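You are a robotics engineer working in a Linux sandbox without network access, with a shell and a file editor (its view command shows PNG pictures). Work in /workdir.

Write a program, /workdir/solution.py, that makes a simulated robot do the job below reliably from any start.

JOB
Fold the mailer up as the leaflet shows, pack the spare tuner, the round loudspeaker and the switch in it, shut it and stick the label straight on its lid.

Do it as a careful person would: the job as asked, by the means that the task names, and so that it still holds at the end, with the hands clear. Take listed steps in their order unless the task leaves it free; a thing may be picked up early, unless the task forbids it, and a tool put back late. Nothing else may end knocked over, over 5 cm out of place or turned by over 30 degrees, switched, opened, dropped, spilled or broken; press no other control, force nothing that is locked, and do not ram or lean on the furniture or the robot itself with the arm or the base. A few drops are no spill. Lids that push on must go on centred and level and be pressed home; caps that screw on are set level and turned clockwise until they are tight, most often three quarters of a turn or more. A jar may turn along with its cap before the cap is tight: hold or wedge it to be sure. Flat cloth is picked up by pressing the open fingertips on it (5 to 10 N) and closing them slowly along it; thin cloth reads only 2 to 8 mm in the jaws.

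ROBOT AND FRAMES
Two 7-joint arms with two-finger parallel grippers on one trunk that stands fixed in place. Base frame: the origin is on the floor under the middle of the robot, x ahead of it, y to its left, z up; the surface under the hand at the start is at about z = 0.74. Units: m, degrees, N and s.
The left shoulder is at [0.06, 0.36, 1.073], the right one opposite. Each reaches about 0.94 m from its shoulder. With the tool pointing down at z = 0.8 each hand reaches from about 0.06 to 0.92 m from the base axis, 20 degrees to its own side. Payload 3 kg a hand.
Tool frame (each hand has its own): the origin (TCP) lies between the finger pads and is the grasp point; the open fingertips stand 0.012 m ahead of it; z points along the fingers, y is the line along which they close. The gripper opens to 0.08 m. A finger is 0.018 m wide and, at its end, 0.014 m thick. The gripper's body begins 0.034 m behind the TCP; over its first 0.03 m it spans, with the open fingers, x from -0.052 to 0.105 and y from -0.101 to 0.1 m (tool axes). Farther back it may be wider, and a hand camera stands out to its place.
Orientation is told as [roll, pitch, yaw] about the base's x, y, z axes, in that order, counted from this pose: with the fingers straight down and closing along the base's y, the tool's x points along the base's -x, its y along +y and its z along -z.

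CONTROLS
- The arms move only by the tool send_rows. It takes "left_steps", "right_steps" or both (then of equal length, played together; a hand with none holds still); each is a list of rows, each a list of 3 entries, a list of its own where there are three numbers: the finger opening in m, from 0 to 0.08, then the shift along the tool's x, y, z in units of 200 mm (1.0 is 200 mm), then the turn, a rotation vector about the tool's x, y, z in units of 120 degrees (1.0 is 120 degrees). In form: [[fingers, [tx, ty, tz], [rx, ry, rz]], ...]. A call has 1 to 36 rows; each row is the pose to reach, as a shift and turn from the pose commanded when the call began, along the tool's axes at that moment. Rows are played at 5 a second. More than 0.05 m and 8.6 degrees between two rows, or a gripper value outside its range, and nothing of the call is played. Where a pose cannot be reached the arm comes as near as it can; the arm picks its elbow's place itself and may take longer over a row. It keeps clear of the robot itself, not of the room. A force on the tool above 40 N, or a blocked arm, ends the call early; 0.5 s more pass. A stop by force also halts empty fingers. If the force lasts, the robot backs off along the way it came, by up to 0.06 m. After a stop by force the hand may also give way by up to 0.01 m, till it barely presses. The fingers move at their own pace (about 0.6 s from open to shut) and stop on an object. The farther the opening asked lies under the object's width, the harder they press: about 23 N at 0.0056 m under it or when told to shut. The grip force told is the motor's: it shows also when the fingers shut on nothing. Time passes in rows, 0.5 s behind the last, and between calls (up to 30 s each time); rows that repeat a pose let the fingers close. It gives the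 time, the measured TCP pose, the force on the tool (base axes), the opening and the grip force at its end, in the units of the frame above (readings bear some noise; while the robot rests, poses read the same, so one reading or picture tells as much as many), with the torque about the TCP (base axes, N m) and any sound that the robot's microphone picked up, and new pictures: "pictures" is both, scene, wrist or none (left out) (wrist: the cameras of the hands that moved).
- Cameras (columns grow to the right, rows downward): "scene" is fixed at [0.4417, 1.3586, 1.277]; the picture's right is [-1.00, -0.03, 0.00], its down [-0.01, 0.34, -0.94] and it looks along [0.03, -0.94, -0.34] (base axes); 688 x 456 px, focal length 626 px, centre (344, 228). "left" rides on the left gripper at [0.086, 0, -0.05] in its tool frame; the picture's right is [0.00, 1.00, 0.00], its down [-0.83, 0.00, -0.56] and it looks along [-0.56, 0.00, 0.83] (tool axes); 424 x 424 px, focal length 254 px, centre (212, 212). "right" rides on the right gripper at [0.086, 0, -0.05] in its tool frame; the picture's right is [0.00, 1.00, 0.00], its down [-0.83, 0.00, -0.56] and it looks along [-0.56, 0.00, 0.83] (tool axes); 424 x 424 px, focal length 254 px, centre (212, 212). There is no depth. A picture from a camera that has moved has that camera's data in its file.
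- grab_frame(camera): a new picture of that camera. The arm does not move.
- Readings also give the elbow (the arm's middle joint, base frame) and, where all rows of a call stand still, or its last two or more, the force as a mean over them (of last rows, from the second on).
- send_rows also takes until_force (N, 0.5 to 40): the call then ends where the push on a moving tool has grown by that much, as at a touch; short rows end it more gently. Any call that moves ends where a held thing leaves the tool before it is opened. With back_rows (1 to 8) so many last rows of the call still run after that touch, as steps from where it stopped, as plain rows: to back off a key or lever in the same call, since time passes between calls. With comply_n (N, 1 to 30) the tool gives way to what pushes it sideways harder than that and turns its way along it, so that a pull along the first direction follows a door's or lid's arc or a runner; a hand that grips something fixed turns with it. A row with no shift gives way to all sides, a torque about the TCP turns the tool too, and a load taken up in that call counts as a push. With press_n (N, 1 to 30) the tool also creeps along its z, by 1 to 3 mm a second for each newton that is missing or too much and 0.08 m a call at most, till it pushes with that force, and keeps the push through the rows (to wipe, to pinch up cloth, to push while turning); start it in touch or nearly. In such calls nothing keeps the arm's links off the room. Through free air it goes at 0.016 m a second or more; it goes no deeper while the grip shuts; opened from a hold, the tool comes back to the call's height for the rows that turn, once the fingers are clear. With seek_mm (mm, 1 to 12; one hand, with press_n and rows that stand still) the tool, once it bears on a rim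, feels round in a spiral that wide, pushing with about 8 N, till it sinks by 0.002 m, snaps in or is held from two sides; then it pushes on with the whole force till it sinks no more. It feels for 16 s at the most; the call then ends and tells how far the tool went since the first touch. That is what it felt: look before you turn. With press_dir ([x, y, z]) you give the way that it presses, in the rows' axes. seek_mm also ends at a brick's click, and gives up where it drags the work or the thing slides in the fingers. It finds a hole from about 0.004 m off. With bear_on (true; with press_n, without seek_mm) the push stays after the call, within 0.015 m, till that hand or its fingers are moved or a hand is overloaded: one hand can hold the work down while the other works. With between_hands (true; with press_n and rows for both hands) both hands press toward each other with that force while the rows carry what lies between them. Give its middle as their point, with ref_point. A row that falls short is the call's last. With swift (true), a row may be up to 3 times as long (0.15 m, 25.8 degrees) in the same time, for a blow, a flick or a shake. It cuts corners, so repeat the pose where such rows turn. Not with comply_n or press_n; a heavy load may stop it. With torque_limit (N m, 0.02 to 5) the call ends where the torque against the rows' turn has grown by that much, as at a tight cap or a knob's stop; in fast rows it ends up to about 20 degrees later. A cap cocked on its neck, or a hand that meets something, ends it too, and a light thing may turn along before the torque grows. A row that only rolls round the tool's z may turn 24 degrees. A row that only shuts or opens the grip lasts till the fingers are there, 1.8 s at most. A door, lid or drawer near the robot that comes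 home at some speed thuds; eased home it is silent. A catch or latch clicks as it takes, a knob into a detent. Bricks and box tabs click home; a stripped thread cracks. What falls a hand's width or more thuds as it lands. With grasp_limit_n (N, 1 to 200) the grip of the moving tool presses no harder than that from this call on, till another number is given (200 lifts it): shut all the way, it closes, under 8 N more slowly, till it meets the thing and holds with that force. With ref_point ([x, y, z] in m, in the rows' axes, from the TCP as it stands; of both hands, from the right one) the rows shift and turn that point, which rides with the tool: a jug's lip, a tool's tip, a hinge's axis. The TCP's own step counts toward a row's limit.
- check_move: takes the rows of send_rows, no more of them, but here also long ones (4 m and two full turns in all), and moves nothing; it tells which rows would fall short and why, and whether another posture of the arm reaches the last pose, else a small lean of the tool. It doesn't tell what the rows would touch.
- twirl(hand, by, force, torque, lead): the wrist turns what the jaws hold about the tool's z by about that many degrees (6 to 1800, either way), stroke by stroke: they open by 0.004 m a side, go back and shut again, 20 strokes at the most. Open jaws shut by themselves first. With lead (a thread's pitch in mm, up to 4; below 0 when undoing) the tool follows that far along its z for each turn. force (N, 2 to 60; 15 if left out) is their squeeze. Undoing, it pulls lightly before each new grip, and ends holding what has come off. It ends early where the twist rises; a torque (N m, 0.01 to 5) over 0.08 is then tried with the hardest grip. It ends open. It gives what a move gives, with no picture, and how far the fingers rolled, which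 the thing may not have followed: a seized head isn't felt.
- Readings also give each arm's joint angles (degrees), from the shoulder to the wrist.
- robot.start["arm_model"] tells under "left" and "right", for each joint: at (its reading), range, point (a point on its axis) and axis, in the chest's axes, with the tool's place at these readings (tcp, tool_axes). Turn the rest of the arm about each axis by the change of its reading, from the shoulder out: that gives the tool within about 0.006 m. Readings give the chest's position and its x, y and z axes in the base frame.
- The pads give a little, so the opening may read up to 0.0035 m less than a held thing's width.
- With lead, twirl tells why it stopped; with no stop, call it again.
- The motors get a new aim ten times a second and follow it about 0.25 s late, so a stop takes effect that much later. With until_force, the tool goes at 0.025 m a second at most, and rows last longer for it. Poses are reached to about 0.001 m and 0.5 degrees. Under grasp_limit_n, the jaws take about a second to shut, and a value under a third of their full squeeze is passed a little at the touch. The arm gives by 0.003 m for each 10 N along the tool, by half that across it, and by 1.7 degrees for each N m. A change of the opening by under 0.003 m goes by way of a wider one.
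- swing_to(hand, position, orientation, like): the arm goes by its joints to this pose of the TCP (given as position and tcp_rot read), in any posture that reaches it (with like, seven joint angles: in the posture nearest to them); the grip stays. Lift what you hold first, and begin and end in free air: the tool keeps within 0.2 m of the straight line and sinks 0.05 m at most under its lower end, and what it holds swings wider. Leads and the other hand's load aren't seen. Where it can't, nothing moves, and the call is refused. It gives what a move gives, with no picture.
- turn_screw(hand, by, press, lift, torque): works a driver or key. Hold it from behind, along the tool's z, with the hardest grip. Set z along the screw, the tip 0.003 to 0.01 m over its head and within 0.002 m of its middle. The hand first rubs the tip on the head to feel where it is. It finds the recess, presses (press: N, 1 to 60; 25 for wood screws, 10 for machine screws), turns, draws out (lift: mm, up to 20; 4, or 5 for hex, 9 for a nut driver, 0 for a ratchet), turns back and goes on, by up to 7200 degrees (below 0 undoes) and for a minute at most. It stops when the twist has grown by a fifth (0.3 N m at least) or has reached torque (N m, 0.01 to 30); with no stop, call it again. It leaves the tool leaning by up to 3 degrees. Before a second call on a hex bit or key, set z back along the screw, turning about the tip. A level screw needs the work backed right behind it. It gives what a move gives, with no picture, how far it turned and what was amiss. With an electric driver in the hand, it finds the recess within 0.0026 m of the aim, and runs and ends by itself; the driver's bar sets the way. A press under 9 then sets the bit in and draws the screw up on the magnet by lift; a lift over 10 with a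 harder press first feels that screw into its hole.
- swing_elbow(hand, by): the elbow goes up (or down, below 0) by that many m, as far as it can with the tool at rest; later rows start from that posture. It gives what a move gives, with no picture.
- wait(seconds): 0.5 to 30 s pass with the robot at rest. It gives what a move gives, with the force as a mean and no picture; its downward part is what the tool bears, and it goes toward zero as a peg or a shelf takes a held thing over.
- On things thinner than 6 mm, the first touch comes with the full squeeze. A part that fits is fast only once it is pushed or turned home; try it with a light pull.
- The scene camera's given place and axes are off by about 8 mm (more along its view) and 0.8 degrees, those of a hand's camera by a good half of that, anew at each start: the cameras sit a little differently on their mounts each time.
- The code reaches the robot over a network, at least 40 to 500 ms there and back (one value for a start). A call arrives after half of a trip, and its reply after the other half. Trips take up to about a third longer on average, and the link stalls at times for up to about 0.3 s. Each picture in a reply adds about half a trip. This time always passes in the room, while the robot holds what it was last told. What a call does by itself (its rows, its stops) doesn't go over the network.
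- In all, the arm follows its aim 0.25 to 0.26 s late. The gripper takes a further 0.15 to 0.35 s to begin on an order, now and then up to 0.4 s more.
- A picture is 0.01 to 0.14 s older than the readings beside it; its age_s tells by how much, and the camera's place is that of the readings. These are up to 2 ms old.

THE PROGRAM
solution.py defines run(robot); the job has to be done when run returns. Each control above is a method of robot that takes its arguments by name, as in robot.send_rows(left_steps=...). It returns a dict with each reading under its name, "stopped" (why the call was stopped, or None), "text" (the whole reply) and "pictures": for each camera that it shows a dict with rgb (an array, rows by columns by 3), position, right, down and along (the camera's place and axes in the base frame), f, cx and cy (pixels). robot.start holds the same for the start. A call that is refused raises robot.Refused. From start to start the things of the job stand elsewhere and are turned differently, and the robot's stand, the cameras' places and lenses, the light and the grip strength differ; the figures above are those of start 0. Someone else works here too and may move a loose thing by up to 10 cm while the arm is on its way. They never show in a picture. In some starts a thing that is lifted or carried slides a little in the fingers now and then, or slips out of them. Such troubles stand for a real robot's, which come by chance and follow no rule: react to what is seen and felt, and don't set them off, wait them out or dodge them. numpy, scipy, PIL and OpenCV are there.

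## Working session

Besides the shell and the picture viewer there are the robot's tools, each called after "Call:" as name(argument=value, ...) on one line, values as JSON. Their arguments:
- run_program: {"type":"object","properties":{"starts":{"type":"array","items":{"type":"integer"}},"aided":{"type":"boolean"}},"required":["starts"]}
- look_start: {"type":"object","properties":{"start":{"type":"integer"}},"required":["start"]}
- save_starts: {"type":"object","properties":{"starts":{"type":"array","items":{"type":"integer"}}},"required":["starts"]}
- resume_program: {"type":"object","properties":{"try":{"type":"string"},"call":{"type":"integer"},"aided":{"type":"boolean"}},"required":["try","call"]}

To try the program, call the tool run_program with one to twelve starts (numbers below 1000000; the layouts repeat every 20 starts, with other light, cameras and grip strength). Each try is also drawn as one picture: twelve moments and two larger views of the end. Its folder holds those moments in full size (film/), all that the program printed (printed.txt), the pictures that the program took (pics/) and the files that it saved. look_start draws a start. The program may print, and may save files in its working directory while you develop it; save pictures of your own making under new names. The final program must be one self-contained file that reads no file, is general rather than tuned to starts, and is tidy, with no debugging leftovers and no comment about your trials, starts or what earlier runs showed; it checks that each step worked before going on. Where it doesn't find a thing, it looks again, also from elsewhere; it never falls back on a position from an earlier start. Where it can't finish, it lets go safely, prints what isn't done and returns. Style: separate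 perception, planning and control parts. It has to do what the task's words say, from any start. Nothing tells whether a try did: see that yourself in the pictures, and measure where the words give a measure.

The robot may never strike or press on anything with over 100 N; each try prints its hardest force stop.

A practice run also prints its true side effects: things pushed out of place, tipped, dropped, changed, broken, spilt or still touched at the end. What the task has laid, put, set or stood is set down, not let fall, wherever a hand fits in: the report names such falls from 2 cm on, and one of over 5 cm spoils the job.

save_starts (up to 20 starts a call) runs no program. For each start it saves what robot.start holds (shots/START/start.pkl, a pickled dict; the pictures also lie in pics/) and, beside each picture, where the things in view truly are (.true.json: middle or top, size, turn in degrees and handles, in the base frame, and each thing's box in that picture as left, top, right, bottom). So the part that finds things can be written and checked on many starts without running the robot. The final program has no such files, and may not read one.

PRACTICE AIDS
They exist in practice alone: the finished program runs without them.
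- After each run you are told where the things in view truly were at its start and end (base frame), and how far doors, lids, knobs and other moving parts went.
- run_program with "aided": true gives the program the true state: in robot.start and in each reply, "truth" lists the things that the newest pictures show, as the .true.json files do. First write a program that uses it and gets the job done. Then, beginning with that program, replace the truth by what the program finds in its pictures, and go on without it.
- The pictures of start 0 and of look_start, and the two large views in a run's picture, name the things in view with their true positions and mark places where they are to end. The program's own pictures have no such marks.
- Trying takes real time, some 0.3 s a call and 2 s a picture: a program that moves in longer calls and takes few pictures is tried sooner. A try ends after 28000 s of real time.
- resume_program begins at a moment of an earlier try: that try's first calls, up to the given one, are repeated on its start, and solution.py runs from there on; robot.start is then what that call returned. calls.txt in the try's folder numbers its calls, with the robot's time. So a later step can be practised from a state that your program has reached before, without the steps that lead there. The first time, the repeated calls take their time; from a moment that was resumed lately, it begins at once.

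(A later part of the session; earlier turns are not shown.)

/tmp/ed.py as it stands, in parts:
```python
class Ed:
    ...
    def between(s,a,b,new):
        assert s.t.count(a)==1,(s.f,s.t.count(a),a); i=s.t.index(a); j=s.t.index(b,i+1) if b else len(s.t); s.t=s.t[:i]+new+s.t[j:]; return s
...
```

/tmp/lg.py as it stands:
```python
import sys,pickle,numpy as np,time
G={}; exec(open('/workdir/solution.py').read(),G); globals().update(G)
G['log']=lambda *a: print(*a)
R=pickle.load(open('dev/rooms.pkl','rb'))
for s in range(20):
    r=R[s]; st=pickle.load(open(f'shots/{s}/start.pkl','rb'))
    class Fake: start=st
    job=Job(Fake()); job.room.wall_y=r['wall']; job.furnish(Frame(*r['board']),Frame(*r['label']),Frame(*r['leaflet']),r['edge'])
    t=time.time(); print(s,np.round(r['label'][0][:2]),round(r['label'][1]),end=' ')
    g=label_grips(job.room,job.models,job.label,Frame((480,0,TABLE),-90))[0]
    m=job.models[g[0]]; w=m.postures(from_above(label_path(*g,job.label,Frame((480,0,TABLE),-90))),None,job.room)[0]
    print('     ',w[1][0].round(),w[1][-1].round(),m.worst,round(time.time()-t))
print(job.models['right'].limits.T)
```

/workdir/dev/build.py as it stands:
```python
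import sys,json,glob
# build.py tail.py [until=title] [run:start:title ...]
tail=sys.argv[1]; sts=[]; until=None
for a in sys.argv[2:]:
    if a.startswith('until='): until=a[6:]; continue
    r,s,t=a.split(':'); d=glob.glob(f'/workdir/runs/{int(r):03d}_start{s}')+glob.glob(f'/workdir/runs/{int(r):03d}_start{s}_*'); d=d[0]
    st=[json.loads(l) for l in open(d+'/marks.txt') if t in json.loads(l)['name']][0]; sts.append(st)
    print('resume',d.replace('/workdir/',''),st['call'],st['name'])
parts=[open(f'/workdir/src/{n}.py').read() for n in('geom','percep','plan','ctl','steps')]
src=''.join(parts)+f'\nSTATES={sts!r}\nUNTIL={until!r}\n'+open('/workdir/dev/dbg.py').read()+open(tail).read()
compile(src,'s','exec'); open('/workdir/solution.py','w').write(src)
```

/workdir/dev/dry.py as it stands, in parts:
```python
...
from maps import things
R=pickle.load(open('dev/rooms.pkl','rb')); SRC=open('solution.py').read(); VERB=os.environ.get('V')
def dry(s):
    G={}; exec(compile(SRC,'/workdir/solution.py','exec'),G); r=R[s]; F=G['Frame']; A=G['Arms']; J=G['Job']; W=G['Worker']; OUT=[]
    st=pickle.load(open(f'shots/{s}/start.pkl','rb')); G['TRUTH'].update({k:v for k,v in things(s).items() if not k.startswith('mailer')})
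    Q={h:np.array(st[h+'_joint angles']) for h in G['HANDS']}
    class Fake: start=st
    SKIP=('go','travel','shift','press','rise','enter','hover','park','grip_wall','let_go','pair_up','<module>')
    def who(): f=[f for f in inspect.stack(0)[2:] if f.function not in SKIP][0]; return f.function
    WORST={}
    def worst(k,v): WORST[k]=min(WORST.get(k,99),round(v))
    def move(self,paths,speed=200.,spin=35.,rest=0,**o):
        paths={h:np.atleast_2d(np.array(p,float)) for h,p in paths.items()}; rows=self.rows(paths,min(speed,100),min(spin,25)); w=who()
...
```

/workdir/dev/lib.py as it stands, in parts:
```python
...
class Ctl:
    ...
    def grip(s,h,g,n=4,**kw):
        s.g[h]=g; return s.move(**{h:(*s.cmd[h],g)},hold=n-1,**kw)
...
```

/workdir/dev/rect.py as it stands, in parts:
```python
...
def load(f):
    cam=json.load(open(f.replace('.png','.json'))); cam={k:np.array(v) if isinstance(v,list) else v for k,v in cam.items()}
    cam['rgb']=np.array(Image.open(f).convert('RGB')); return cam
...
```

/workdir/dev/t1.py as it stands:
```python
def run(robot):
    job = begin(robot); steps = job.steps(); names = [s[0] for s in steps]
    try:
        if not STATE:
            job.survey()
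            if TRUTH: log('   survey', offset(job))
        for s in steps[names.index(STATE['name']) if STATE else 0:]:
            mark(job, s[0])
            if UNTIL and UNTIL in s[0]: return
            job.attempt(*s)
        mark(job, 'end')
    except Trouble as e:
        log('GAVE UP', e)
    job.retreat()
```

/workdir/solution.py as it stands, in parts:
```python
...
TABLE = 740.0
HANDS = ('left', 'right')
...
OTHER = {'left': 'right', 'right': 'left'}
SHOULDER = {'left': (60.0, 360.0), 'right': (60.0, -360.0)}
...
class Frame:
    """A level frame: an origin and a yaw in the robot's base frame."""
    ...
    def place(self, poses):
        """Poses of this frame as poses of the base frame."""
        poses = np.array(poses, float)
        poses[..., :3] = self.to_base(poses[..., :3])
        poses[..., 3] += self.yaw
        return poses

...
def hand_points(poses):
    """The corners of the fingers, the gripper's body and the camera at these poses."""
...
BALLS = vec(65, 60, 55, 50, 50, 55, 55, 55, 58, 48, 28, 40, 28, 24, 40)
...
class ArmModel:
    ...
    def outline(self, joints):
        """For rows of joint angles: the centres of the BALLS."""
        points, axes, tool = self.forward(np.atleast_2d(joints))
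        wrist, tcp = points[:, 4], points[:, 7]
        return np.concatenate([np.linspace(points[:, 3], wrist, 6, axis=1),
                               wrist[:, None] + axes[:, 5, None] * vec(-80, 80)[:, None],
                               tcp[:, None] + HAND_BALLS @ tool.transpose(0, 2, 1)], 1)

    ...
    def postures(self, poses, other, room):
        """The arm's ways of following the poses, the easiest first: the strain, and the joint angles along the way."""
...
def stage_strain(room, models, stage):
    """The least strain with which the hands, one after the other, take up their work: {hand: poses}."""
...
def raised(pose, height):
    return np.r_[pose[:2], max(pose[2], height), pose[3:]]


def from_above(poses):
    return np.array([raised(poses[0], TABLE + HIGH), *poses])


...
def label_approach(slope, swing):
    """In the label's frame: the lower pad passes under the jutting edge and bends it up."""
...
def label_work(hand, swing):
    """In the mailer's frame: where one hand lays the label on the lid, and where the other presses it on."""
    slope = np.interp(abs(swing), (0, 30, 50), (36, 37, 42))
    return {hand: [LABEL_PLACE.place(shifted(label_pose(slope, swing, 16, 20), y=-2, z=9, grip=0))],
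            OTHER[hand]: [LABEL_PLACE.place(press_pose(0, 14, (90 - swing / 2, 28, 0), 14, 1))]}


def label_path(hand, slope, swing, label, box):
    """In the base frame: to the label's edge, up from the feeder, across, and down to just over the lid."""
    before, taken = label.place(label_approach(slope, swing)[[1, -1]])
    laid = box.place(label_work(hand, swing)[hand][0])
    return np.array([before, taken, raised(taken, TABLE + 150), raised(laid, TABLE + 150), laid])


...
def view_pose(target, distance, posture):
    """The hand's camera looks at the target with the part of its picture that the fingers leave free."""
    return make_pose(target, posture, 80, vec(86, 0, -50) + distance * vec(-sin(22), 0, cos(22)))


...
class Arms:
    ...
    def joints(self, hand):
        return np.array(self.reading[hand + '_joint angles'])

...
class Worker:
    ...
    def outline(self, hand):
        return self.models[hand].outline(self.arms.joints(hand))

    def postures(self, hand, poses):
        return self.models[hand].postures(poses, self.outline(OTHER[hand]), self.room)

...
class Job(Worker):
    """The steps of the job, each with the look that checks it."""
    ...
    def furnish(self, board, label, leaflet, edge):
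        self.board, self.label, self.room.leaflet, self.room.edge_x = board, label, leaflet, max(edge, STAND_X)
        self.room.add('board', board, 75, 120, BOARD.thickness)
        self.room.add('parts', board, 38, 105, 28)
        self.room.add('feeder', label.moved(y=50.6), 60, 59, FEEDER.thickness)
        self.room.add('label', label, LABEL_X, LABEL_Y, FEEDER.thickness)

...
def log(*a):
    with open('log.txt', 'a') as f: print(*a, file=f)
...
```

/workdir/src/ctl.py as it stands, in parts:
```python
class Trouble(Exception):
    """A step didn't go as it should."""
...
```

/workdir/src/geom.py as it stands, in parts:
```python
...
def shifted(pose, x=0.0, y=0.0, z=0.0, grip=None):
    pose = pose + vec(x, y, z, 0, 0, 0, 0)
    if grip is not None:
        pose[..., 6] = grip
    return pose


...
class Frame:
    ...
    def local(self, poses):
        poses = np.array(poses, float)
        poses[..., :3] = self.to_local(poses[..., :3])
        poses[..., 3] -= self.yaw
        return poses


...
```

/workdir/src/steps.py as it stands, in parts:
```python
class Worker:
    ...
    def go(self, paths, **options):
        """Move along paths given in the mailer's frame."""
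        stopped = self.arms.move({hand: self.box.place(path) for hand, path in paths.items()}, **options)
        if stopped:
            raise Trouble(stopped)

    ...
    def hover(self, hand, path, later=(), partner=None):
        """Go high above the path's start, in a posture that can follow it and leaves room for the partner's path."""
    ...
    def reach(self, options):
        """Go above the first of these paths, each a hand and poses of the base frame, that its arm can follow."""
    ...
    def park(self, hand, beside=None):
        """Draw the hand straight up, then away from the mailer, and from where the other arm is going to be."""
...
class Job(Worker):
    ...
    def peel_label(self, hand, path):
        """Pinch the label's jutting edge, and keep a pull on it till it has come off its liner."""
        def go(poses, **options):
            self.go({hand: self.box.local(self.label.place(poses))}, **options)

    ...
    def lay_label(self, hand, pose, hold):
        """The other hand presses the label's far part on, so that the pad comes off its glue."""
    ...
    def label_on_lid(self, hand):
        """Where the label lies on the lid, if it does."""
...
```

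```bash
cd /workdir && python /tmp/lg.py 2>&1 | cut -c1-200; sed -n 60,104p dev/dbg.py | cut -c1-220
```

```text
0 [ 453. -247.] -80    label grips [(5.6, 'right', 56, 50), (5.8, 'left', 44, 0.1), (5.8, 'left', 54, 0.1)]
      [  3. -27.  36. 158. -51.  59. -14.] [ 23.  50.  41. 107. -75. 102.  36.] [0.3 0.1 0.  0.  0.  0.1 0.5 0.2 0.2 0. ] 3
1 [ 497. -402.] -77    label grips [(5.9, 'right', 46, 30), (7.2, 'right', 46, -50), (7.3, 'right', 56, -50)]
      [ -45.  -33.   35.  155. -142.   -4.   46.] [ 10.  45.  50. 124. -93.  90.  43.] [0.4 0.2 0.  0.  0.  0.  0.2 0.5 1.4 0. ] 5
2 [ 317. -341.] -92    label grips [(10.0, 'left', 54, -0.1), (10.1, 'left', 54, 0.1), (11.1, 'left', 44, -0.1)]
      [ 35.  59.  75.  81. -91.  94.  19.] [ -10.   47.   61.  136. -125.   74.   48.] [0.  0.  0.  0.  0.  0.9 4.6 0.  0.5 0. ] 4
3 [ 396. -409.] -117    label grips [(5.9, 'right', 56, 50), (6.5, 'right', 46, 50), (9.1, 'left', 34, 0.1)]
      [ -4. -29.  28. 160. -42.  76.  -7.] [ 26.  48.  38. 107. -74. 100.  35.] [0.5 0.  0.  0.  0.  0.1 0.6 0.4 0.1 0. ] 5
4 [ 336. -244.] -109    label grips [(4.3, 'left', 34, 0.1), (4.3, 'left', 34, -0.1), (4.6, 'left', 44, 0.1)]
      [   7.   39.   81.  122. -104.   76. -154.] [  -7.   44.   58.  136. -124.   71. -130.] [0.  0.  0.  0.  0.  0.1 0.8 0.  0.5 0. ] 3
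5 [ 522. -421.] -99    label grips [(4.7, 'right', 46, 50), (4.9, 'right', 56, 30), (5.1, 'right', 56, 50)]
      [-22. -20.  33. 154. -70.  55.   1.] [ 21.  52.  44. 107. -78. 104.  36.] [0.1 0.  0.  0.  0.  0.1 0.4 0.1 0.2 0. ] 4
6 [ 424. -388.] -81    label grips [(13.4, 'right', 56, -50), (15.9, 'right', 46, -50), (18.2, 'left', 56, 30)]
      [-21. -25. -12. 159.  52.  76.   6.] [ 18.  24.  17. 142. 153.  48. -54.] [0.7 0.  0.  0.  0.  0.  0.1 6.7 1.6 0. ] 4
7 [ 455. -413.] -113    label grips [(4.8, 'right', 46, 50), (5.2, 'right', 56, 50), (6.1, 'right', 54, -0.1)]
      [-16. -24.  37. 156. -52.  69.   2.] [ 21.  52.  44. 107. -78. 104.  36.] [0.2 0.  0.  0.  0.  0.1 0.4 0.1 0.2 0. ] 4
8 [ 438. -483.] -74    label grips [(13.8, 'right', 54, 0.1), (17.2, 'right', 56, -50), (21.0, 'right', 54, -0.1)]
      [  16.  -20.  -54.  143. -153.  -31.   13.] [ 158.  -56. -112.  142. -133.   81.   43.] [3.7 0.5 0.  2.2 0.1 0.1 0.  2.1 1.9 0.1] 5
9 [ 431. -363.] -104    label grips [(5.7, 'right', 56, 50), (6.5, 'right', 46, 50), (8.1, 'left', 34, 0.1)]
      [ -5. -28.  33. 159. -45.  68. -11.] [ 24.  50.  41. 107. -75. 102.  35.] [0.3 0.1 0.  0.  0.  0.1 0.5 0.3 0.1 0. ] 4
10 [ 455. -447.] -76    label grips [(8.1, 'right', 56, -50), (8.4, 'right', 46, -50), (10.0, 'right', 56, 30)]
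      [-32. -11.  -7. 145.  48.  84.  -1.] [  8.  25.  25. 141. 153.  46. -58.] [0.7 0.  0.  0.3 0.2 0.  0.  1.  1.6 0. ] 4
11 [ 554. -139.] -121    label grips [(2.5, 'right', 34, 0.1), (2.5, 'right', 34, -0.1), (3.0, 'right', 44, 0.1)]
      [  4.  -5.  37. 139. -72.  53.  34.] [  11.   28.   38.  138. -119.   56.   59.] [0.  0.  0.  0.  0.  0.  0.1 0.  0.4 0. ] 3
12 [ 331. -374.] -106    label grips [(9.4, 'left', 54, 0.1), (9.4, 'left', 44, -0.1), (9.5, 'left', 44, 0.1)]
      [  33.   57.   71.   82.  -90.   81. -174.] [  -5.   42.   57.  136. -123.   70. -130.] [0.  0.  0.  0.  0.  0.9 4.1 0.  0.5 0. ] 5
13 [ 480. -377.] -61    label grips [(7.1, 'right', 56, -50), (7.2, 'right', 46, -50), (8.7, 'right', 56, 30)]
      [-25.  -6.  -3. 139.  46.  87.  -3.] [  9.  25.  25. 141. 153.  46. -58.] [0.7 0.  0.  0.3 0.  0.  0.  0.1 1.6 0. ] 4
14 [ 541. -460.] -65    label grips [(6.0, 'right', 56, 50), (6.2, 'right', 46, 50), (6.5, 'right', 56, 30)]
      [ -40.  -21.   26.  153. -116.   16.   -1.] [ 21.  51.  43. 107. -77. 104.  36.] [0.1 0.1 0.  0.  0.  0.1 0.4 0.1 0.9 0. ] 4
15 [ 485. -401.] -61    label grips [(8.6, 'right', 56, 50), (9.3, 'right', 46, 50), (15.7, 'right', 56, 30)]
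      [ -47.  -40.   39.  162. -117.    3.    8.] [ 18.  54.  48. 107. -80. 107.  36.] [0.7 0.4 0.  0.  0.  0.1 0.4 1.8 0.8 0. ] 4
16 [ 437. -419.] -98    label grips [(18.6, 'left', 37, 30), (19.1, 'left', 46, 30), (19.3, 'right', 56, 50)]
      [  28.   57.   60.   81. -115.   45. -162.] [ -15.   39.   53.  139. -164.   46. -109.] [6.5 0.1 0.  0.  0.  2.2 3.2 0.  2.8 0. ] 5
17 [ 366. -393.] -96    label grips [(14.5, 'left', 54, 0.1), (14.6, 'left', 54, -0.1), (15.0, 'left', 44, 0.1)]
      [  43.   61.   66.   65.  -90.   86. -174.] [  -4.   41.   55.  136. -122.   68. -129.] [0.1 0.1 0.  0.  0.  1.8 8.1 0.  0.5 0. ] 4
18 [ 535. -276.] -89    label grips [(4.2, 'right', 46, 30), (4.2, 'right', 37, 30), (4.4, 'right', 56, 30)]
      [ -3. -23.  23. 156. -70.  36.  -2.] [ 21.  38.  38. 124. -87.  81.  43.] [0.2 0.  0.  0.  0.  0.  0.3 0.2 0.2 0. ] 3
19 [ 420. -330.] -113    label grips [(4.7, 'right', 46, 50), (5.1, 'right', 56, 50), (5.3, 'left', 34, 0.1)]
      [ -3. -22.  40. 153. -42.  80.   7.] [ 23.  50.  41. 107. -76. 102.  36.] [0.1 0.  0.  0.  0.  0.1 0.5 0.  0.1 0. ] 3
[[-164.  -99. -164.    6. -164.  -33. -209.]
 [ 164.   99.  164.  174.  164.  179.  119.]]
                board=f(job.board), label=f(job.label), leaflet=f(job.room.leaflet), edge=job.room.edge_x, wall=job.room.wall_y, extra={k: v for k, v in vars(job).items() if k in ('glare',)})
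def mark(job, name):
    with open('marks.txt', 'a') as f: print(json.dumps(dict(dump(job), name=name), default=float), file=f)
    log('==', name, 'call', CALL[0], 'clock', job.arms.reading['clock'])
def located(self, views, mailer):
    s = f'[{CALL[0]}] LOCATED {agreement(views, mailer):.2f} '; E = mailer.angles
    with open('looks.txt', 'a') as f: print(json.dumps(dict(dump(self), true=[true_box().origin.tolist(), true_box().yaw] if TRUTH else None, before=BEFORE, places=[v.position.tolist() for v in views]), default=float), f
    if 'mailer' in TRUTH:
        T = true_angles(); t = true_box(); d = mailer.frame.to_local(t.origin)
        s += f"d({d[0]:.1f},{d[1]:.1f},{wrap(t.yaw - mailer.frame.yaw):.1f}) " + ' '.join(f"{short(n)}={T[n]:.0f}/{E.get(n, 0):.0f}" for n in T if n in BEFORE['doubtful'] or abs(T[n] - E.get(n, 0)) > 15)
        if np.linalg.norm(d) > 3 or abs(wrap(t.yaw - mailer.frame.yaw)) > 2: s += ' BAD BOX'
    else: s += ' '.join(f'{short(n)}={E.get(n, 0):.0f}' for n in BEFORE['doubtful'])
    log(s)
Job.located = located; BEFORE = {}; _locate = Job.locate
def locate(self, hand, doubtful=()):
    BEFORE.update(box=[self.box.origin.tolist(), self.box.yaw], angles=dict(self.angles), doubtful=list(doubtful)); return _locate(self, hand, doubtful)
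Job.locate = locate
def begin(robot):
    job = Job(robot)
    if robot.start['clock'] > 5:
        STATE.update(min(STATES, key=lambda s: sum(np.linalg.norm(np.array(s['aim'][h][:3]) - job.arms.aim[h][:3]) for h in HANDS) + abs(s.get('clock', robot.start['clock']) - robot.start['clock']))); CALL[0] = STATE['ca
        TRUTH.update(STATE['truth']); SEEN.update({n: -1 for n in TRUTH})
        job.arms.aim = {h: np.array(v) for h, v in STATE['aim'].items()}; job.box = Frame(*STATE['box']); job.angles = STATE['angles']
        for h in HANDS: job.mounts[h][:] = STATE['mounts'][h]
        vars(job).update(STATE.get('extra', {}))
        job.room.wall_y = STATE['wall']; job.furnish(Frame(*STATE['board']), Frame(*STATE['label']), Frame(*STATE['leaflet']), STATE['edge'])
    for t in robot.start.get('truth') or []: TRUTH[t['name']] = t; SEEN[t['name']] = CALL[0]
    return job
def planned(self, hand, joints, strain):
    if strain > 2: log('   posture', hand, joints.round(), 'strain %.1f' % strain, self.models[hand].worst)
Worker.planned = planned
def true_part(name):
    t = [v for k, v in TRUTH.items() if k.endswith(name)][0]
    return Frame((t['centre'][0] * 1000, t['centre'][1] * 1000, t['foot_top_z'][0] * 1000), t['yaw'] + (90 if name == 'tuner' else 0))
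def part_seen(self, name, part):
    if TRUTH: t = true_part(name); log('   seen', name, t.to_local(part.frame.origin), round(wrap(part.frame.yaw - t.yaw), 1))
def part_left(self, name):
    if TRUTH: t = true_part(name); log('   lies', name, self.box.to_local(t.origin), round(wrap(t.yaw - self.box.yaw)))
def label_report(self, tag, hand, F=None):
    F = F or self.label; A = self.arms
    s = f'[{CALL[0]}] {A.reading["clock"]} {tag} {F.local(A.pose(hand))[:3]} F{F.axes.T @ A.force(hand)} g{A.opening(hand):.1f}'
    if TRUTH:
        A.look(hand); t = TRUTH['label']; s += f" label {F.to_local(vec(*t['centre']) * 1000)} {wrap(t['yaw'] - F.yaw):.0f} tilt {t.get('tilt')} {t['foot_top_z']}"
    log(s)
Job.part_seen = part_seen; Job.part_left = part_left; Job.label_report = label_report
```

```bash
cd /workdir && cat > /tmp/lg2.py <<'E'
import sys,pickle,numpy as np,time
G={}; exec(open('/workdir/solution.py').read(),G); globals().update(G)
G['log']=lambda *a: print(*a)
R=pickle.load(open('dev/rooms.pkl','rb'))
for s in map(int,sys.argv[1:]):
    r=R[s]; st=pickle.load(open(f'shots/{s}/start.pkl','rb'))
    class Fake: start=st
    job=Job(Fake()); job.room.wall_y=r['wall']; job.furnish(Frame(*r['board']),Frame(*r['label']),Frame(*r['leaflet']),r['edge'])
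    print(s,np.round(r['label'][0][:2]),round(r['label'][1]),'wall',round(r['wall'])); box=Frame((480,0,TABLE),-90); out=[]
    for h in HANDS:
        m=job.models[h]
        for slope,size in ((34,.1),(54,.1),(46,30),(56,30),(46,50),(56,50),(56,65),(64,50),(64,65),(64,30),(64,.1)):
            for sw in (size,-size):
                p=label_path(h,slope,sw,job.label,box)
                w=m.postures(p[:3],None,job.room)[0]; W=m.worst.copy(); b=m.outline(w[1]); 
                col=(np.linalg.norm(b[...,:2]-SHOULDER[OTHER[h]],axis=2)-BALLS).min()
                full=m.postures(p,None,job.room)[0][0]; hov=m.postures(from_above(p),None,job.room)[0][0]
                out.append((w[0],f'  {h} {slope} {sw}: pick {w[0]:.1f} full {full:.1f} hov {hov:.1f} col {col:.0f} low {hand_points(p[:2])[:,2].min()-TABLE:.0f} {w[1][1].round()} {W}'))
    for o in sorted(out)[:9]: print(re.sub(' +',' ',o[1]))
E
python /tmp/lg2.py 2 17 16 & python /tmp/lg2.py 12 6 8 > /tmp/o2; wait; cat /tmp/o2
```

```text
2 [ 317. -341.] -92 wall -684
 left 64 30: pick 1.8 full 10.7 hov 10.8 col 112 low 52 [ 24. 66. 58. 97. -114. 42. -140.] [0. 0. 0. 0. 0. 0.5 1. 0. 0.4 0. ]
 left 56 30: pick 2.1 full 10.9 hov 10.9 col 103 low 44 [ 26. 64. 55. 99. -121. 46. -135.] [0. 0. 0. 0. 0. 0.4 1.3 0. 0.4 0. ]
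 left 46 30: pick 2.5 full 11.2 hov 11.3 col 97 low 27 [ 27. 65. 58. 101. -130. 57. -134.] [0. 0. 0. 0. 0. 0.4 1.4 0. 0.6 0. ]
 left 64 50: pick 2.9 full 18.7 hov 19.3 col 134 low 45 [ 22. 67. 53. 96. -148. 25. -112.] [0.2 0. 0. 0. 0. 0.6 0.7 0. 1.3 0. ]
 left 56 50: pick 3.5 full 34.9 hov 26.5 col 127 low 32 [ 23. 64. 53. 99. -152. 31. -111.] [0.6 0. 0. 0. 0. 0.4 0.9 0. 1.6 0. ]
 right 64 65: pick 4.2 full 5.4 hov 12.7 col 485 low 35 [-39. 54. 69. 158. -80. 116. 39.] [0.5 0.1 0. 0.6 0. 0.1 0. 2.7 0.2 0. ]
 left 46 50: pick 4.6 full 133.8 hov 43.3 col 119 low 17 [ 28. 59. 48. 101. -156. 38. -108.] [1.2 0. 0. 0. 0. 0.2 1.3 0. 1.9 0. ]
 left 64 0.1: pick 4.8 full 5.1 hov 5.1 col 80 low 55 [ 36. 71. 63. 80. -91. 76. -157.] [0. 0. 0. 0. 0. 0.8 3.7 0. 0.2 0. ]
 left 64 -0.1: pick 4.9 full 5.1 hov 5.2 col 80 low 55 [ 37. 70. 61. 80. -90. 76. 23.] [0. 0. 0. 0. 0. 0.7 3.9 0. 0.2 0. ]
17 [ 366. -393.] -96 wall -684
 right 64 65: pick 2.2 full 3.4 hov 8.5 col 554 low 35 [-47. 45. 66. 156. -85. 108. 30.] [0.4 0.2 0. 0.1 0. 0. 0. 1.3 0.3 0. ]
 left 64 30: pick 3.3 full 12.3 hov 12.3 col 150 low 52 [ 31. 70. 51. 80. -103. 33. -156.] [0. 0. 0. 0. 0. 1. 2. 0. 0.3 0. ]
 right 56 65: pick 3.4 full 4.6 hov 20.6 col 545 low 23 [-46. 46. 66. 156. -87. 111. 38.] [0.4 0.2 0. 0.1 0. 0. 0. 2.3 0.3 0. ]
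 right 64 -65: pick 3.4 full 56.1 hov 56.1 col 711 low 35 [-42. 16. 3. 158. 66. 69. -22.] [0.6 0. 0. 0.4 0.1 0. 0. 2.3 0. 0. ]
 left 56 30: pick 3.5 full 12.4 hov 12.3 col 139 low 44 [ 32. 70. 51. 82. -114. 37. -150.] [0. 0. 0. 0. 0. 0.9 2.2 0. 0.4 0. ]
 left 46 30: pick 3.8 full 12.4 hov 12.4 col 119 low 27 [ 31. 71. 55. 84. -129. 46. -145.] [0. 0. 0. 0. 0. 1. 2.1 0. 0.6 0. ]
 left 64 50: pick 4.5 full 18.4 hov 18.5 col 166 low 45 [ 30. 74. 48. 75. -133. 10. -131.] [0. 0.3 0. 0. 0. 1.8 1.7 0. 0.7 0. ]
 left 56 50: pick 4.7 full 24.8 hov 25.0 col 158 low 32 [ 29. 73. 50. 77. -146. 17. -125.] [0.2 0.1 0. 0. 0. 1.5 1.6 0. 1.2 0. ]
 right 56 -65: pick 5.4 full 66.7 hov 66.8 col 714 low 23 [-40. 16. -0. 159. 69. 71. -31.] [0.7 0. 0. 0.4 0. 0. 0. 4.1 0. 0. ]
16 [ 437. -419.] -98 wall -684
 right 64 65: pick 0.2 full 1.6 hov 1.8 col 598 low 35 [ 17. 20. 1. 148. -71. 71. 16.] [0.1 0. 0. 0. 0. 0. 0. 0. 0. 0. ]
 right 56 65: pick 0.2 full 1.6 hov 2.1 col 598 low 23 [ 17. 21. 2. 149. -74. 73. 26.] [0.1 0. 0. 0. 0. 0. 0. 0. 0. 0. ]
 right 64 -50: pick 1.1 full 13.3 hov 13.3 col 692 low 45 [-29. 12. -0. 155. 80. 56. -16.] [0.3 0. 0. 0. 0. 0. 0. 0.7 0. 0. ]
 right 64 50: pick 1.3 full 2.0 hov 3.7 col 625 low 45 [ 11. 11. 0. 155. -81. 56. 16.] [0.3 0. 0. 0. 0. 0. 0. 0.9 0. 0. ]
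 right 56 -50: pick 2.2 full 18.4 hov 18.6 col 693 low 32 [-33. 12. 3. 156. 85. 57. -27.] [0.4 0. 0. 0. 0. 0. 0. 1.7 0.1 0. ]
 right 56 50: pick 2.7 full 3.4 hov 15.0 col 611 low 32 [ 13. 12. -0. 156. -87. 58. 27.] [0.4 0. 0. 0. 0. 0. 0. 2.2 0.1 0. ]
 right 64 -65: pick 2.7 full 5.3 hov 5.4 col 774 low 35 [-83. 29. 45. 149. 56. 54. -8.] [0.1 0. 0. 1.8 0.6 0. 0. 0. 0.1 0. ]
 right 56 -65: pick 2.8 full 5.7 hov 5.7 col 773 low 23 [-83. 29. 43. 150. 60. 56. -19.] [0.1 0. 0. 1.9 0.5 0. 0. 0. 0.1 0. ]
 right 46 -50: pick 4.6 full 26.2 hov 46.8 col 697 low 17 [-34. 13. 1. 157. 90. 62. -40.] [0.5 0. 0. 0.1 0. 0. 0. 3.9 0.1 0. ]
12 [ 331. -374.] -106 wall -684
 right 64 65: pick 0.8 full 2.0 hov 2.9 col 518 low 35 [ 30. 16. 1. 156. -52. 72. 22.] [0.4 0. 0. 0. 0. 0. 0.1 0.3 0. 0. ]
 right 56 65: pick 1.0 full 2.1 hov 4.5 col 521 low 23 [-41. 47. 65. 153. -74. 110. 46.] [0.2 0.1 0. 0.1 0. 0. 0. 0.3 0.2 0. ]
 left 64 30: pick 2.3 full 11.4 hov 11.3 col 139 low 52 [ 28. 67. 50. 88. -103. 26. -160.] [0. 0. 0. 0. 0. 0.6 1.4 0. 0.3 0. ]
 left 56 30: pick 2.4 full 11.2 hov 11.2 col 131 low 44 [ 27. 67. 53. 90. -118. 31. -152.] [0. 0. 0. 0. 0. 0.6 1.3 0. 0.4 0. ]
 left 46 30: pick 2.7 full 11.3 hov 11.2 col 126 low 27 [ 26. 69. 56. 93. -134. 40. -146.] [0. 0. 0. 0. 0. 0.7 1.2 0. 0.7 0. ]
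 left 64 65: pick 3.2 full 3.8 hov 4.0 col 179 low 35 [ 31. 66. 50. 84. 127. 10. -32.] [0. 0.2 0. 0. 0. 0.6 1.8 0. 0.6 0. ]
 left 56 65: pick 3.4 full 3.7 hov 3.8 col 165 low 23 [ 30. 66. 49. 84. 138. 14. -48.] [0.1 0.1 0. 0. 0. 0.6 1.7 0. 0.9 0. ]
 left 64 50: pick 4.1 full 10.4 hov 10.6 col 163 low 45 [ 27. 73. 49. 80. -136. 4. -135.] [0. 0.4 0. 0. 0. 1.6 1.2 0. 0.8 0. ]
 left 56 50: pick 5.0 full 13.2 hov 13.3 col 154 low 32 [ 25. 73. 53. 82. -152. 11. -127.] [0.8 0.1 0. 0. 0. 1.4 1.1 0. 1.7 0. ]
6 [ 424. -388.] -81 wall -736
 right 64 -65: pick 0.1 full 1.3 hov 1.3 col 738 low 35 [-32. 23. 0. 143. 57. 75. -16.] [0. 0. 0. 0. 0. 0. 0. 0. 0. 0.]
 right 56 -65: pick 0.1 full 1.4 hov 1.4 col 741 low 23 [-33. 23. 1. 144. 59. 76. -25.] [0. 0. 0. 0. 0. 0. 0. 0. 0. 0.]
 right 64 -50: pick 0.3 full 7.3 hov 7.3 col 697 low 45 [-27. 13. 0. 152. 65. 60. -16.] [0.1 0. 0. 0. 0. 0. 0. 0.1 0. 0. ]
 right 56 -50: pick 0.4 full 9.1 hov 9.1 col 699 low 32 [-29. 13. 0. 153. 70. 62. -26.] [0.2 0. 0. 0. 0. 0. 0. 0.2 0. 0. ]
 right 46 -50: pick 0.7 full 12.1 hov 12.1 col 705 low 17 [-31. 15. 0. 154. 75. 65. -39.] [0.2 0. 0. 0. 0. 0. 0. 0.4 0. 0. ]
 right 64 30: pick 2.6 full 61.5 hov 112.6 col 472 low 52 [ -95. -27. 102. 157. -136. 8. 57.] [0.2 0.4 0. 0. 0. 0. 0.9 0.1 0.9 0.1]
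 right 64 -0.1: pick 2.8 full 6.5 hov 19.3 col 636 low 55 [ 40. 6. -37. 157. 141. 10. -56.] [0.3 1.3 0. 0. 0. 0. 0. 0.1 1. 0.1]
 right 64 65: pick 3.7 full 5.1 hov 18.9 col 570 low 35 [ 22. 17. 2. 156. -85. 69. 21.] [0.5 0. 0. 0. 0. 0. 0. 3. 0.1 0. ]
 left 64 30: pick 4.3 full 13.2 hov 13.4 col 190 low 52 [ 32. 74. 53. 73. -104. 43. -149.] [0. 0.1 0. 0. 0. 1.5 2.4 0. 0.3 0. ]
8 [ 438. -483.] -74 wall -736
 right 64 -30: pick 0.1 full 89.6 hov 85.9 col 700 low 52 [-32. 11. -0. 150. 59. 46. -17.] [0.1 0. 0. 0. 0. 0. 0. 0. 0. 0. ]
 right 56 -30: pick 0.2 full 108.6 hov 105.5 col 703 low 44 [-35. 11. 1. 150. 66. 49. -29.] [0.1 0. 0. 0. 0. 0. 0. 0. 0. 0. ]
 right 46 -30: pick 0.4 full 144.8 hov 144.8 col 711 low 27 [-39. 12. 1. 151. 73. 54. -42.] [0.1 0. 0. 0.1 0.1 0. 0. 0.1 0. 0. ]
 right 54 -0.1: pick 1.4 full 8.3 hov 18.1 col 794 low 52 [-97. 26. 70. 150. 139. 4. -99.] [0.1 0.4 0. 0. 0. 0. 0. 0. 1. 0. ]
 right 54 0.1: pick 1.5 full 8.8 hov 10.8 col 796 low 52 [-97. 26. 70. 149. 140. 4. 80.] [0.1 0.4 0. 0. 0. 0. 0. 0. 1. 0. ]
 right 64 -0.1: pick 1.8 full 7.6 hov 46.8 col 786 low 55 [ 96. -23. -116. 146. 136. -5. -90.] [0.3 0.5 0. 0. 0. 0. 0. 0. 1. 0.1]
 right 34 -0.1: pick 1.8 full 795.9 hov 1097.2 col 788 low 17 [-114. 36. 72. 157. 126. 22. -104.] [0.4 0.2 0. 0.1 0. 0. 0. 0.4 0.6 0. ]
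 right 64 30: pick 2.1 full 9.3 hov 11.9 col 645 low 52 [ -61. 7. 39. 157. -149. 24. 24.] [0.4 0.2 0. 0. 0. 0. 0. 0.1 1.4 0. ]
 right 64 50: pick 2.7 full 23.6 hov 32.9 col 512 low 45 [ 69. 30. -69. 158. -131. 26. 45.] [0.5 0.5 0. 0. 0. 0. 0.3 0.6 0.7 0.2]
```

```bash
cd /workdir && cp -r src old/src_0300 && grep -h "label grips" runs/073_start[467]/log.txt | cut -c1-120; cat > /tmp/e.py <<'E'
exec(open('/workdir/dev/ed.py').read())
Ed('plan').r('''        folded = (np.linalg.norm(balls - self.points[0], axis=2) - BALLS)[:, 5:].min(1)
''','''        folded = (np.linalg.norm(balls - self.points[0], axis=2) - BALLS)[:, 5:].min(1)
        across = (np.linalg.norm(balls[..., :2] - SHOULDER[OTHER[self.hand]], axis=2) - BALLS).min(1)
''').r('''np.exp((172 - folded) / 12), np.abs(joints[:, 2]) / 400 + np.exp((np.abs(joints[:, 4]) - 145) / 20),
                     200 * misfit]''','''np.exp((172 - folded) / 12) + np.exp((105 - across) / 10),
                     np.abs(joints[:, 2]) / 400 + np.exp((np.abs(joints[:, 4]) - 145) / 20), 200 * misfit]''').between('def label_path(','def view_pose(','''def label_path(slope, swing, label):
    """In the base frame: from well clear of the trunk to the label's edge, up from the feeder, and back."""
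    before, taken = label.place(label_approach(slope, swing)[[1, -1]])
    clear = np.r_[max(before[0], 500), max(before[1], -330), TABLE + 190, before[3:]]
    return np.array([clear, raised(before, TABLE + 150), before, taken, raised(taken, TABLE + 150), clear])


def label_grips(room, models, label, box):
    """The ways to hold the label, the easiest first: the hand, its slope and its swing."""
    options = []
    for hand in HANDS:
        for size, slopes in ((0.1, (34, 44, 54)), (30, (37, 46, 56)), (50, (46, 56)), (62, (56,))):
            for swing in (size, -size):
                laying = stage_strain(room, models, {who: box.place(poses) for who, poses in label_work(hand, swing).items()})
                for slope in slopes:
                    path = label_path(slope, swing, label)
                    cost = models[hand].postures(from_above(path), None, room)[0][0]
                    options.append((cost + laying / 2 + slope / 20 + (size / 40) ** 3, hand, slope, swing))
    log('   label grips', [(round(float(c), 1), *r) for c, *r in sorted(options)[:5]])
    return [option[1:] for option in sorted(options)[:8]]


''').r('''slope = np.interp(abs(swing), (0, 30, 50), (36, 37, 42))''','''slope = np.interp(abs(swing), (0, 30, 50, 62), (36, 37, 42, 49))''').w()
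E
cat dev/ed.py; python /tmp/e.py; cat > /tmp/lg.py <<'E'
import sys,pickle,numpy as np,time
G={}; exec(open('/workdir/solution.py').read(),G); globals().update(G)
G['log']=lambda *a: print(*a[1:],end=' ')
R=pickle.load(open('dev/rooms.pkl','rb'))
for s in map(int,sys.argv[1:]):
    r=R[s]; st=pickle.load(open(f'shots/{s}/start.pkl','rb'))
    class Fake: start=st
    job=Job(Fake()); job.room.wall_y=r['wall']; job.furnish(Frame(*r['board']),Frame(*r['label']),Frame(*r['leaflet']),r['edge'])
    t=time.time(); print(s,end=' ')
    g=label_grips(job.room,job.models,job.label,Frame((480,0,TABLE),-90))[0]
    print(round(time.time()-t))
for sw in (0,30,50,62): print(sw,hand_points(label_work('right',sw)['right'])[:,2].min().round(),end='; ')
E
python dev/build.py dev/t1.py; python /tmp/lg.py 0 1 2 3 4 5 6 7 8 9 | sed "s/'//g" & python /tmp/lg.py 10 11 12 13 14 15 16 17 18 19 | sed "s/'//g" > /tmp/o2; wait; cat /tmp/o2
```

```text
   label grips [(4.4, 'left', 34, 0.1), (4.4, 'left', 34, -0.1), (4.6, 'left', 44, 0.1)]
   label grips [(4.6, 'left', 34, -0.1), (4.6, 'left', 34, 0.1), (4.9, 'left', 44, 0.1)]
   label grips [(13.4, 'right', 56, -50), (15.9, 'right', 46, -50), (18.2, 'left', 56, 30)]
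   label grips [(14.0, 'right', 56, -50), (16.5, 'right', 46, -50), (26.7, 'left', 46, 30)]
   label grips [(4.8, 'right', 46, 50), (5.2, 'right', 56, 50), (6.1, 'right', 54, -0.1)]
   label grips [(5.2, 'right', 46, 50), (5.6, 'right', 56, 50), (6.1, 'right', 54, -0.1)]
class Ed:
    def __init__(s,n): s.f=f'/workdir/{n}' if '/' in n else f'/workdir/src/{n}.py'; s.t=open(s.f).read()
    def r(s,a,b):
        assert s.t.count(a)==1,(s.f,s.t.count(a),a); s.t=s.t.replace(a,b); return s
    def between(s,a,b,new):
        assert s.t.count(a)==1,(s.f,s.t.count(a),a); i=s.t.index(a); j=s.t.index(b,i+1) if b else len(s.t); s.t=s.t[:i]+new+s.t[j:]; return s
    def w(s): open(s.f,'w').write(s.t)
0 [(4.8, left, 44, 0.1), (4.8, left, 54, 0.1), (4.8, left, 44, -0.1), (4.9, left, 54, -0.1), (5.2, left, 34, 0.1)] 5
1 [(5.3, right, 44, -0.1), (5.3, right, 56, 30), (5.9, right, 46, 30), (6.3, right, 34, -0.1), (6.5, right, 46, -50)] 5
2 [(10.8, left, 56, 50), (11.6, left, 46, 50), (11.6, left, 56, 30), (12.5, left, 46, 30), (14.6, left, 37, 30)] 5
3 [(6.3, right, 56, 50), (6.3, right, 46, 50), (7.7, right, 56, 62), (9.3, left, 44, -0.1), (9.3, left, 44, 0.1)] 6
4 [(3.6, left, 34, -0.1), (3.6, left, 34, 0.1), (3.7, left, 44, -0.1), (3.7, left, 44, 0.1), (4.0, left, 54, -0.1)] 6
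5 [(4.0, right, 37, 30), (4.0, right, 46, 30), (4.2, right, 56, 30), (5.3, right, 46, 50), (5.7, right, 56, 50)] 5
6 [(6.8, right, 56, -50), (7.1, right, 56, -62), (7.1, right, 46, -50), (10.9, left, 46, 50), (11.0, left, 56, 50)] 5
7 [(5.3, right, 46, 50), (5.7, right, 56, 50), (5.9, right, 54, 0.1), (6.0, right, 54, -0.1), (7.6, right, 44, 0.1)] 5
8 [(9.2, right, 54, -0.1), (9.7, right, 54, 0.1), (12.0, right, 56, 30), (12.1, right, 46, -30), (12.1, right, 56, -30)] 5
9 [(6.1, right, 56, 50), (6.2, right, 46, 50), (7.3, left, 44, 0.1), (7.4, left, 44, -0.1), (7.7, right, 56, 62)] 5
0 17.0; 30 10.0; 50 7.0; 62 9.0; 10 [(6.5, right, 56, 30), (6.5, right, 56, -50), (6.6, right, 46, -50), (7.6, right, 54, -0.1), (8.3, right, 44, -0.1)] 6
11 [(2.5, right, 34, 0.1), (2.5, right, 34, -0.1), (3.0, right, 44, 0.1), (3.0, right, 44, -0.1), (3.2, right, 37, 30)] 5
12 [(10.1, right, 56, 62), (10.7, left, 46, 30), (10.8, left, 37, 30), (11.4, left, 56, 30), (11.8, left, 56, 62)] 6
13 [(5.2, right, 44, -0.1), (5.3, right, 34, 0.1), (5.5, right, 34, -0.1), (5.9, right, 54, -0.1), (6.2, right, 46, -50)] 5
14 [(3.4, right, 34, -0.1), (4.2, right, 44, -0.1), (4.4, right, 54, -0.1), (4.9, right, 34, 0.1), (5.4, right, 44, 0.1)] 5
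15 [(5.3, right, 54, -0.1), (5.7, right, 44, -0.1), (7.3, right, 34, -0.1), (8.5, right, 56, 50), (9.5, right, 46, 50)] 5
16 [(8.1, right, 56, 62), (8.9, right, 56, -62), (9.9, right, 54, 0.1), (10.0, right, 54, -0.1), (11.2, right, 56, -50)] 5
17 [(11.7, left, 56, 30), (11.8, left, 46, 30), (13.0, left, 37, 30), (13.3, left, 56, 50), (13.5, left, 46, 50)] 5
18 [(3.5, right, 37, 30), (3.7, right, 46, 30), (4.0, right, 56, 30), (5.1, left, 34, 0.1), (5.1, left, 34, -0.1)] 4
19 [(4.5, left, 34, 0.1), (4.6, left, 34, -0.1), (4.7, left, 44, -0.1), (4.8, left, 44, 0.1), (5.1, left, 54, -0.1)] 5
0 17.0; 30 10.0; 50 7.0; 62 9.0; 
```

```bash
cd /workdir && cat > /tmp/e.py <<'E'
exec(open('/workdir/dev/ed.py').read())
Ed('steps').between("        hand, slope, swing = grips[self.reach([(grip[0], label_path","        raise Trouble('the label does not stay",'''        paths = [(hand, label_path(slope, swing, self.label)) for hand, slope, swing in grips]
        chosen = self.reach(paths)
        (hand, slope, swing), path = grips[chosen], self.box.local(paths[chosen][1])
        self.go({hand: path[:2]})
        self.peel_label(hand, label_approach(slope, swing))
        self.go({hand: shifted(path[-2:], grip=0)}, speed=100)
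        work = label_work(hand, swing)
        for lag in (0, -6, 6):
            self.hover(hand, work[hand], partner=self.box.place(work[OTHER[hand]]))
            self.lay_label(hand, work[hand][0], shifted(work[OTHER[hand]][0], y=lag))
            if self.label_on_lid(OTHER[hand]):
                return
            self.park(OTHER[hand])
''').w()
E
python /tmp/e.py; python dev/build.py dev/t1.py; sed -n '/def stick_label/,/def peel/p' src/steps.py
```

```text
    def stick_label(self):
        self.park('left')
        self.label = self.find_label('right')
        grips = label_grips(self.room, self.models, self.label, self.box)
        paths = [(hand, label_path(slope, swing, self.label)) for hand, slope, swing in grips]
        chosen = self.reach(paths)
        (hand, slope, swing), path = grips[chosen], self.box.local(paths[chosen][1])
        self.go({hand: path[:2]})
        self.peel_label(hand, label_approach(slope, swing))
        self.go({hand: shifted(path[-2:], grip=0)}, speed=100)
        work = label_work(hand, swing)
        for lag in (0, -6, 6):
            self.hover(hand, work[hand], partner=self.box.place(work[OTHER[hand]]))
            self.lay_label(hand, work[hand][0], shifted(work[OTHER[hand]][0], y=lag))
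            if self.label_on_lid(OTHER[hand]):
                return
            self.park(OTHER[hand])
        raise Trouble('the label does not stay on the lid')

    def peel_label(self, hand, path):
```

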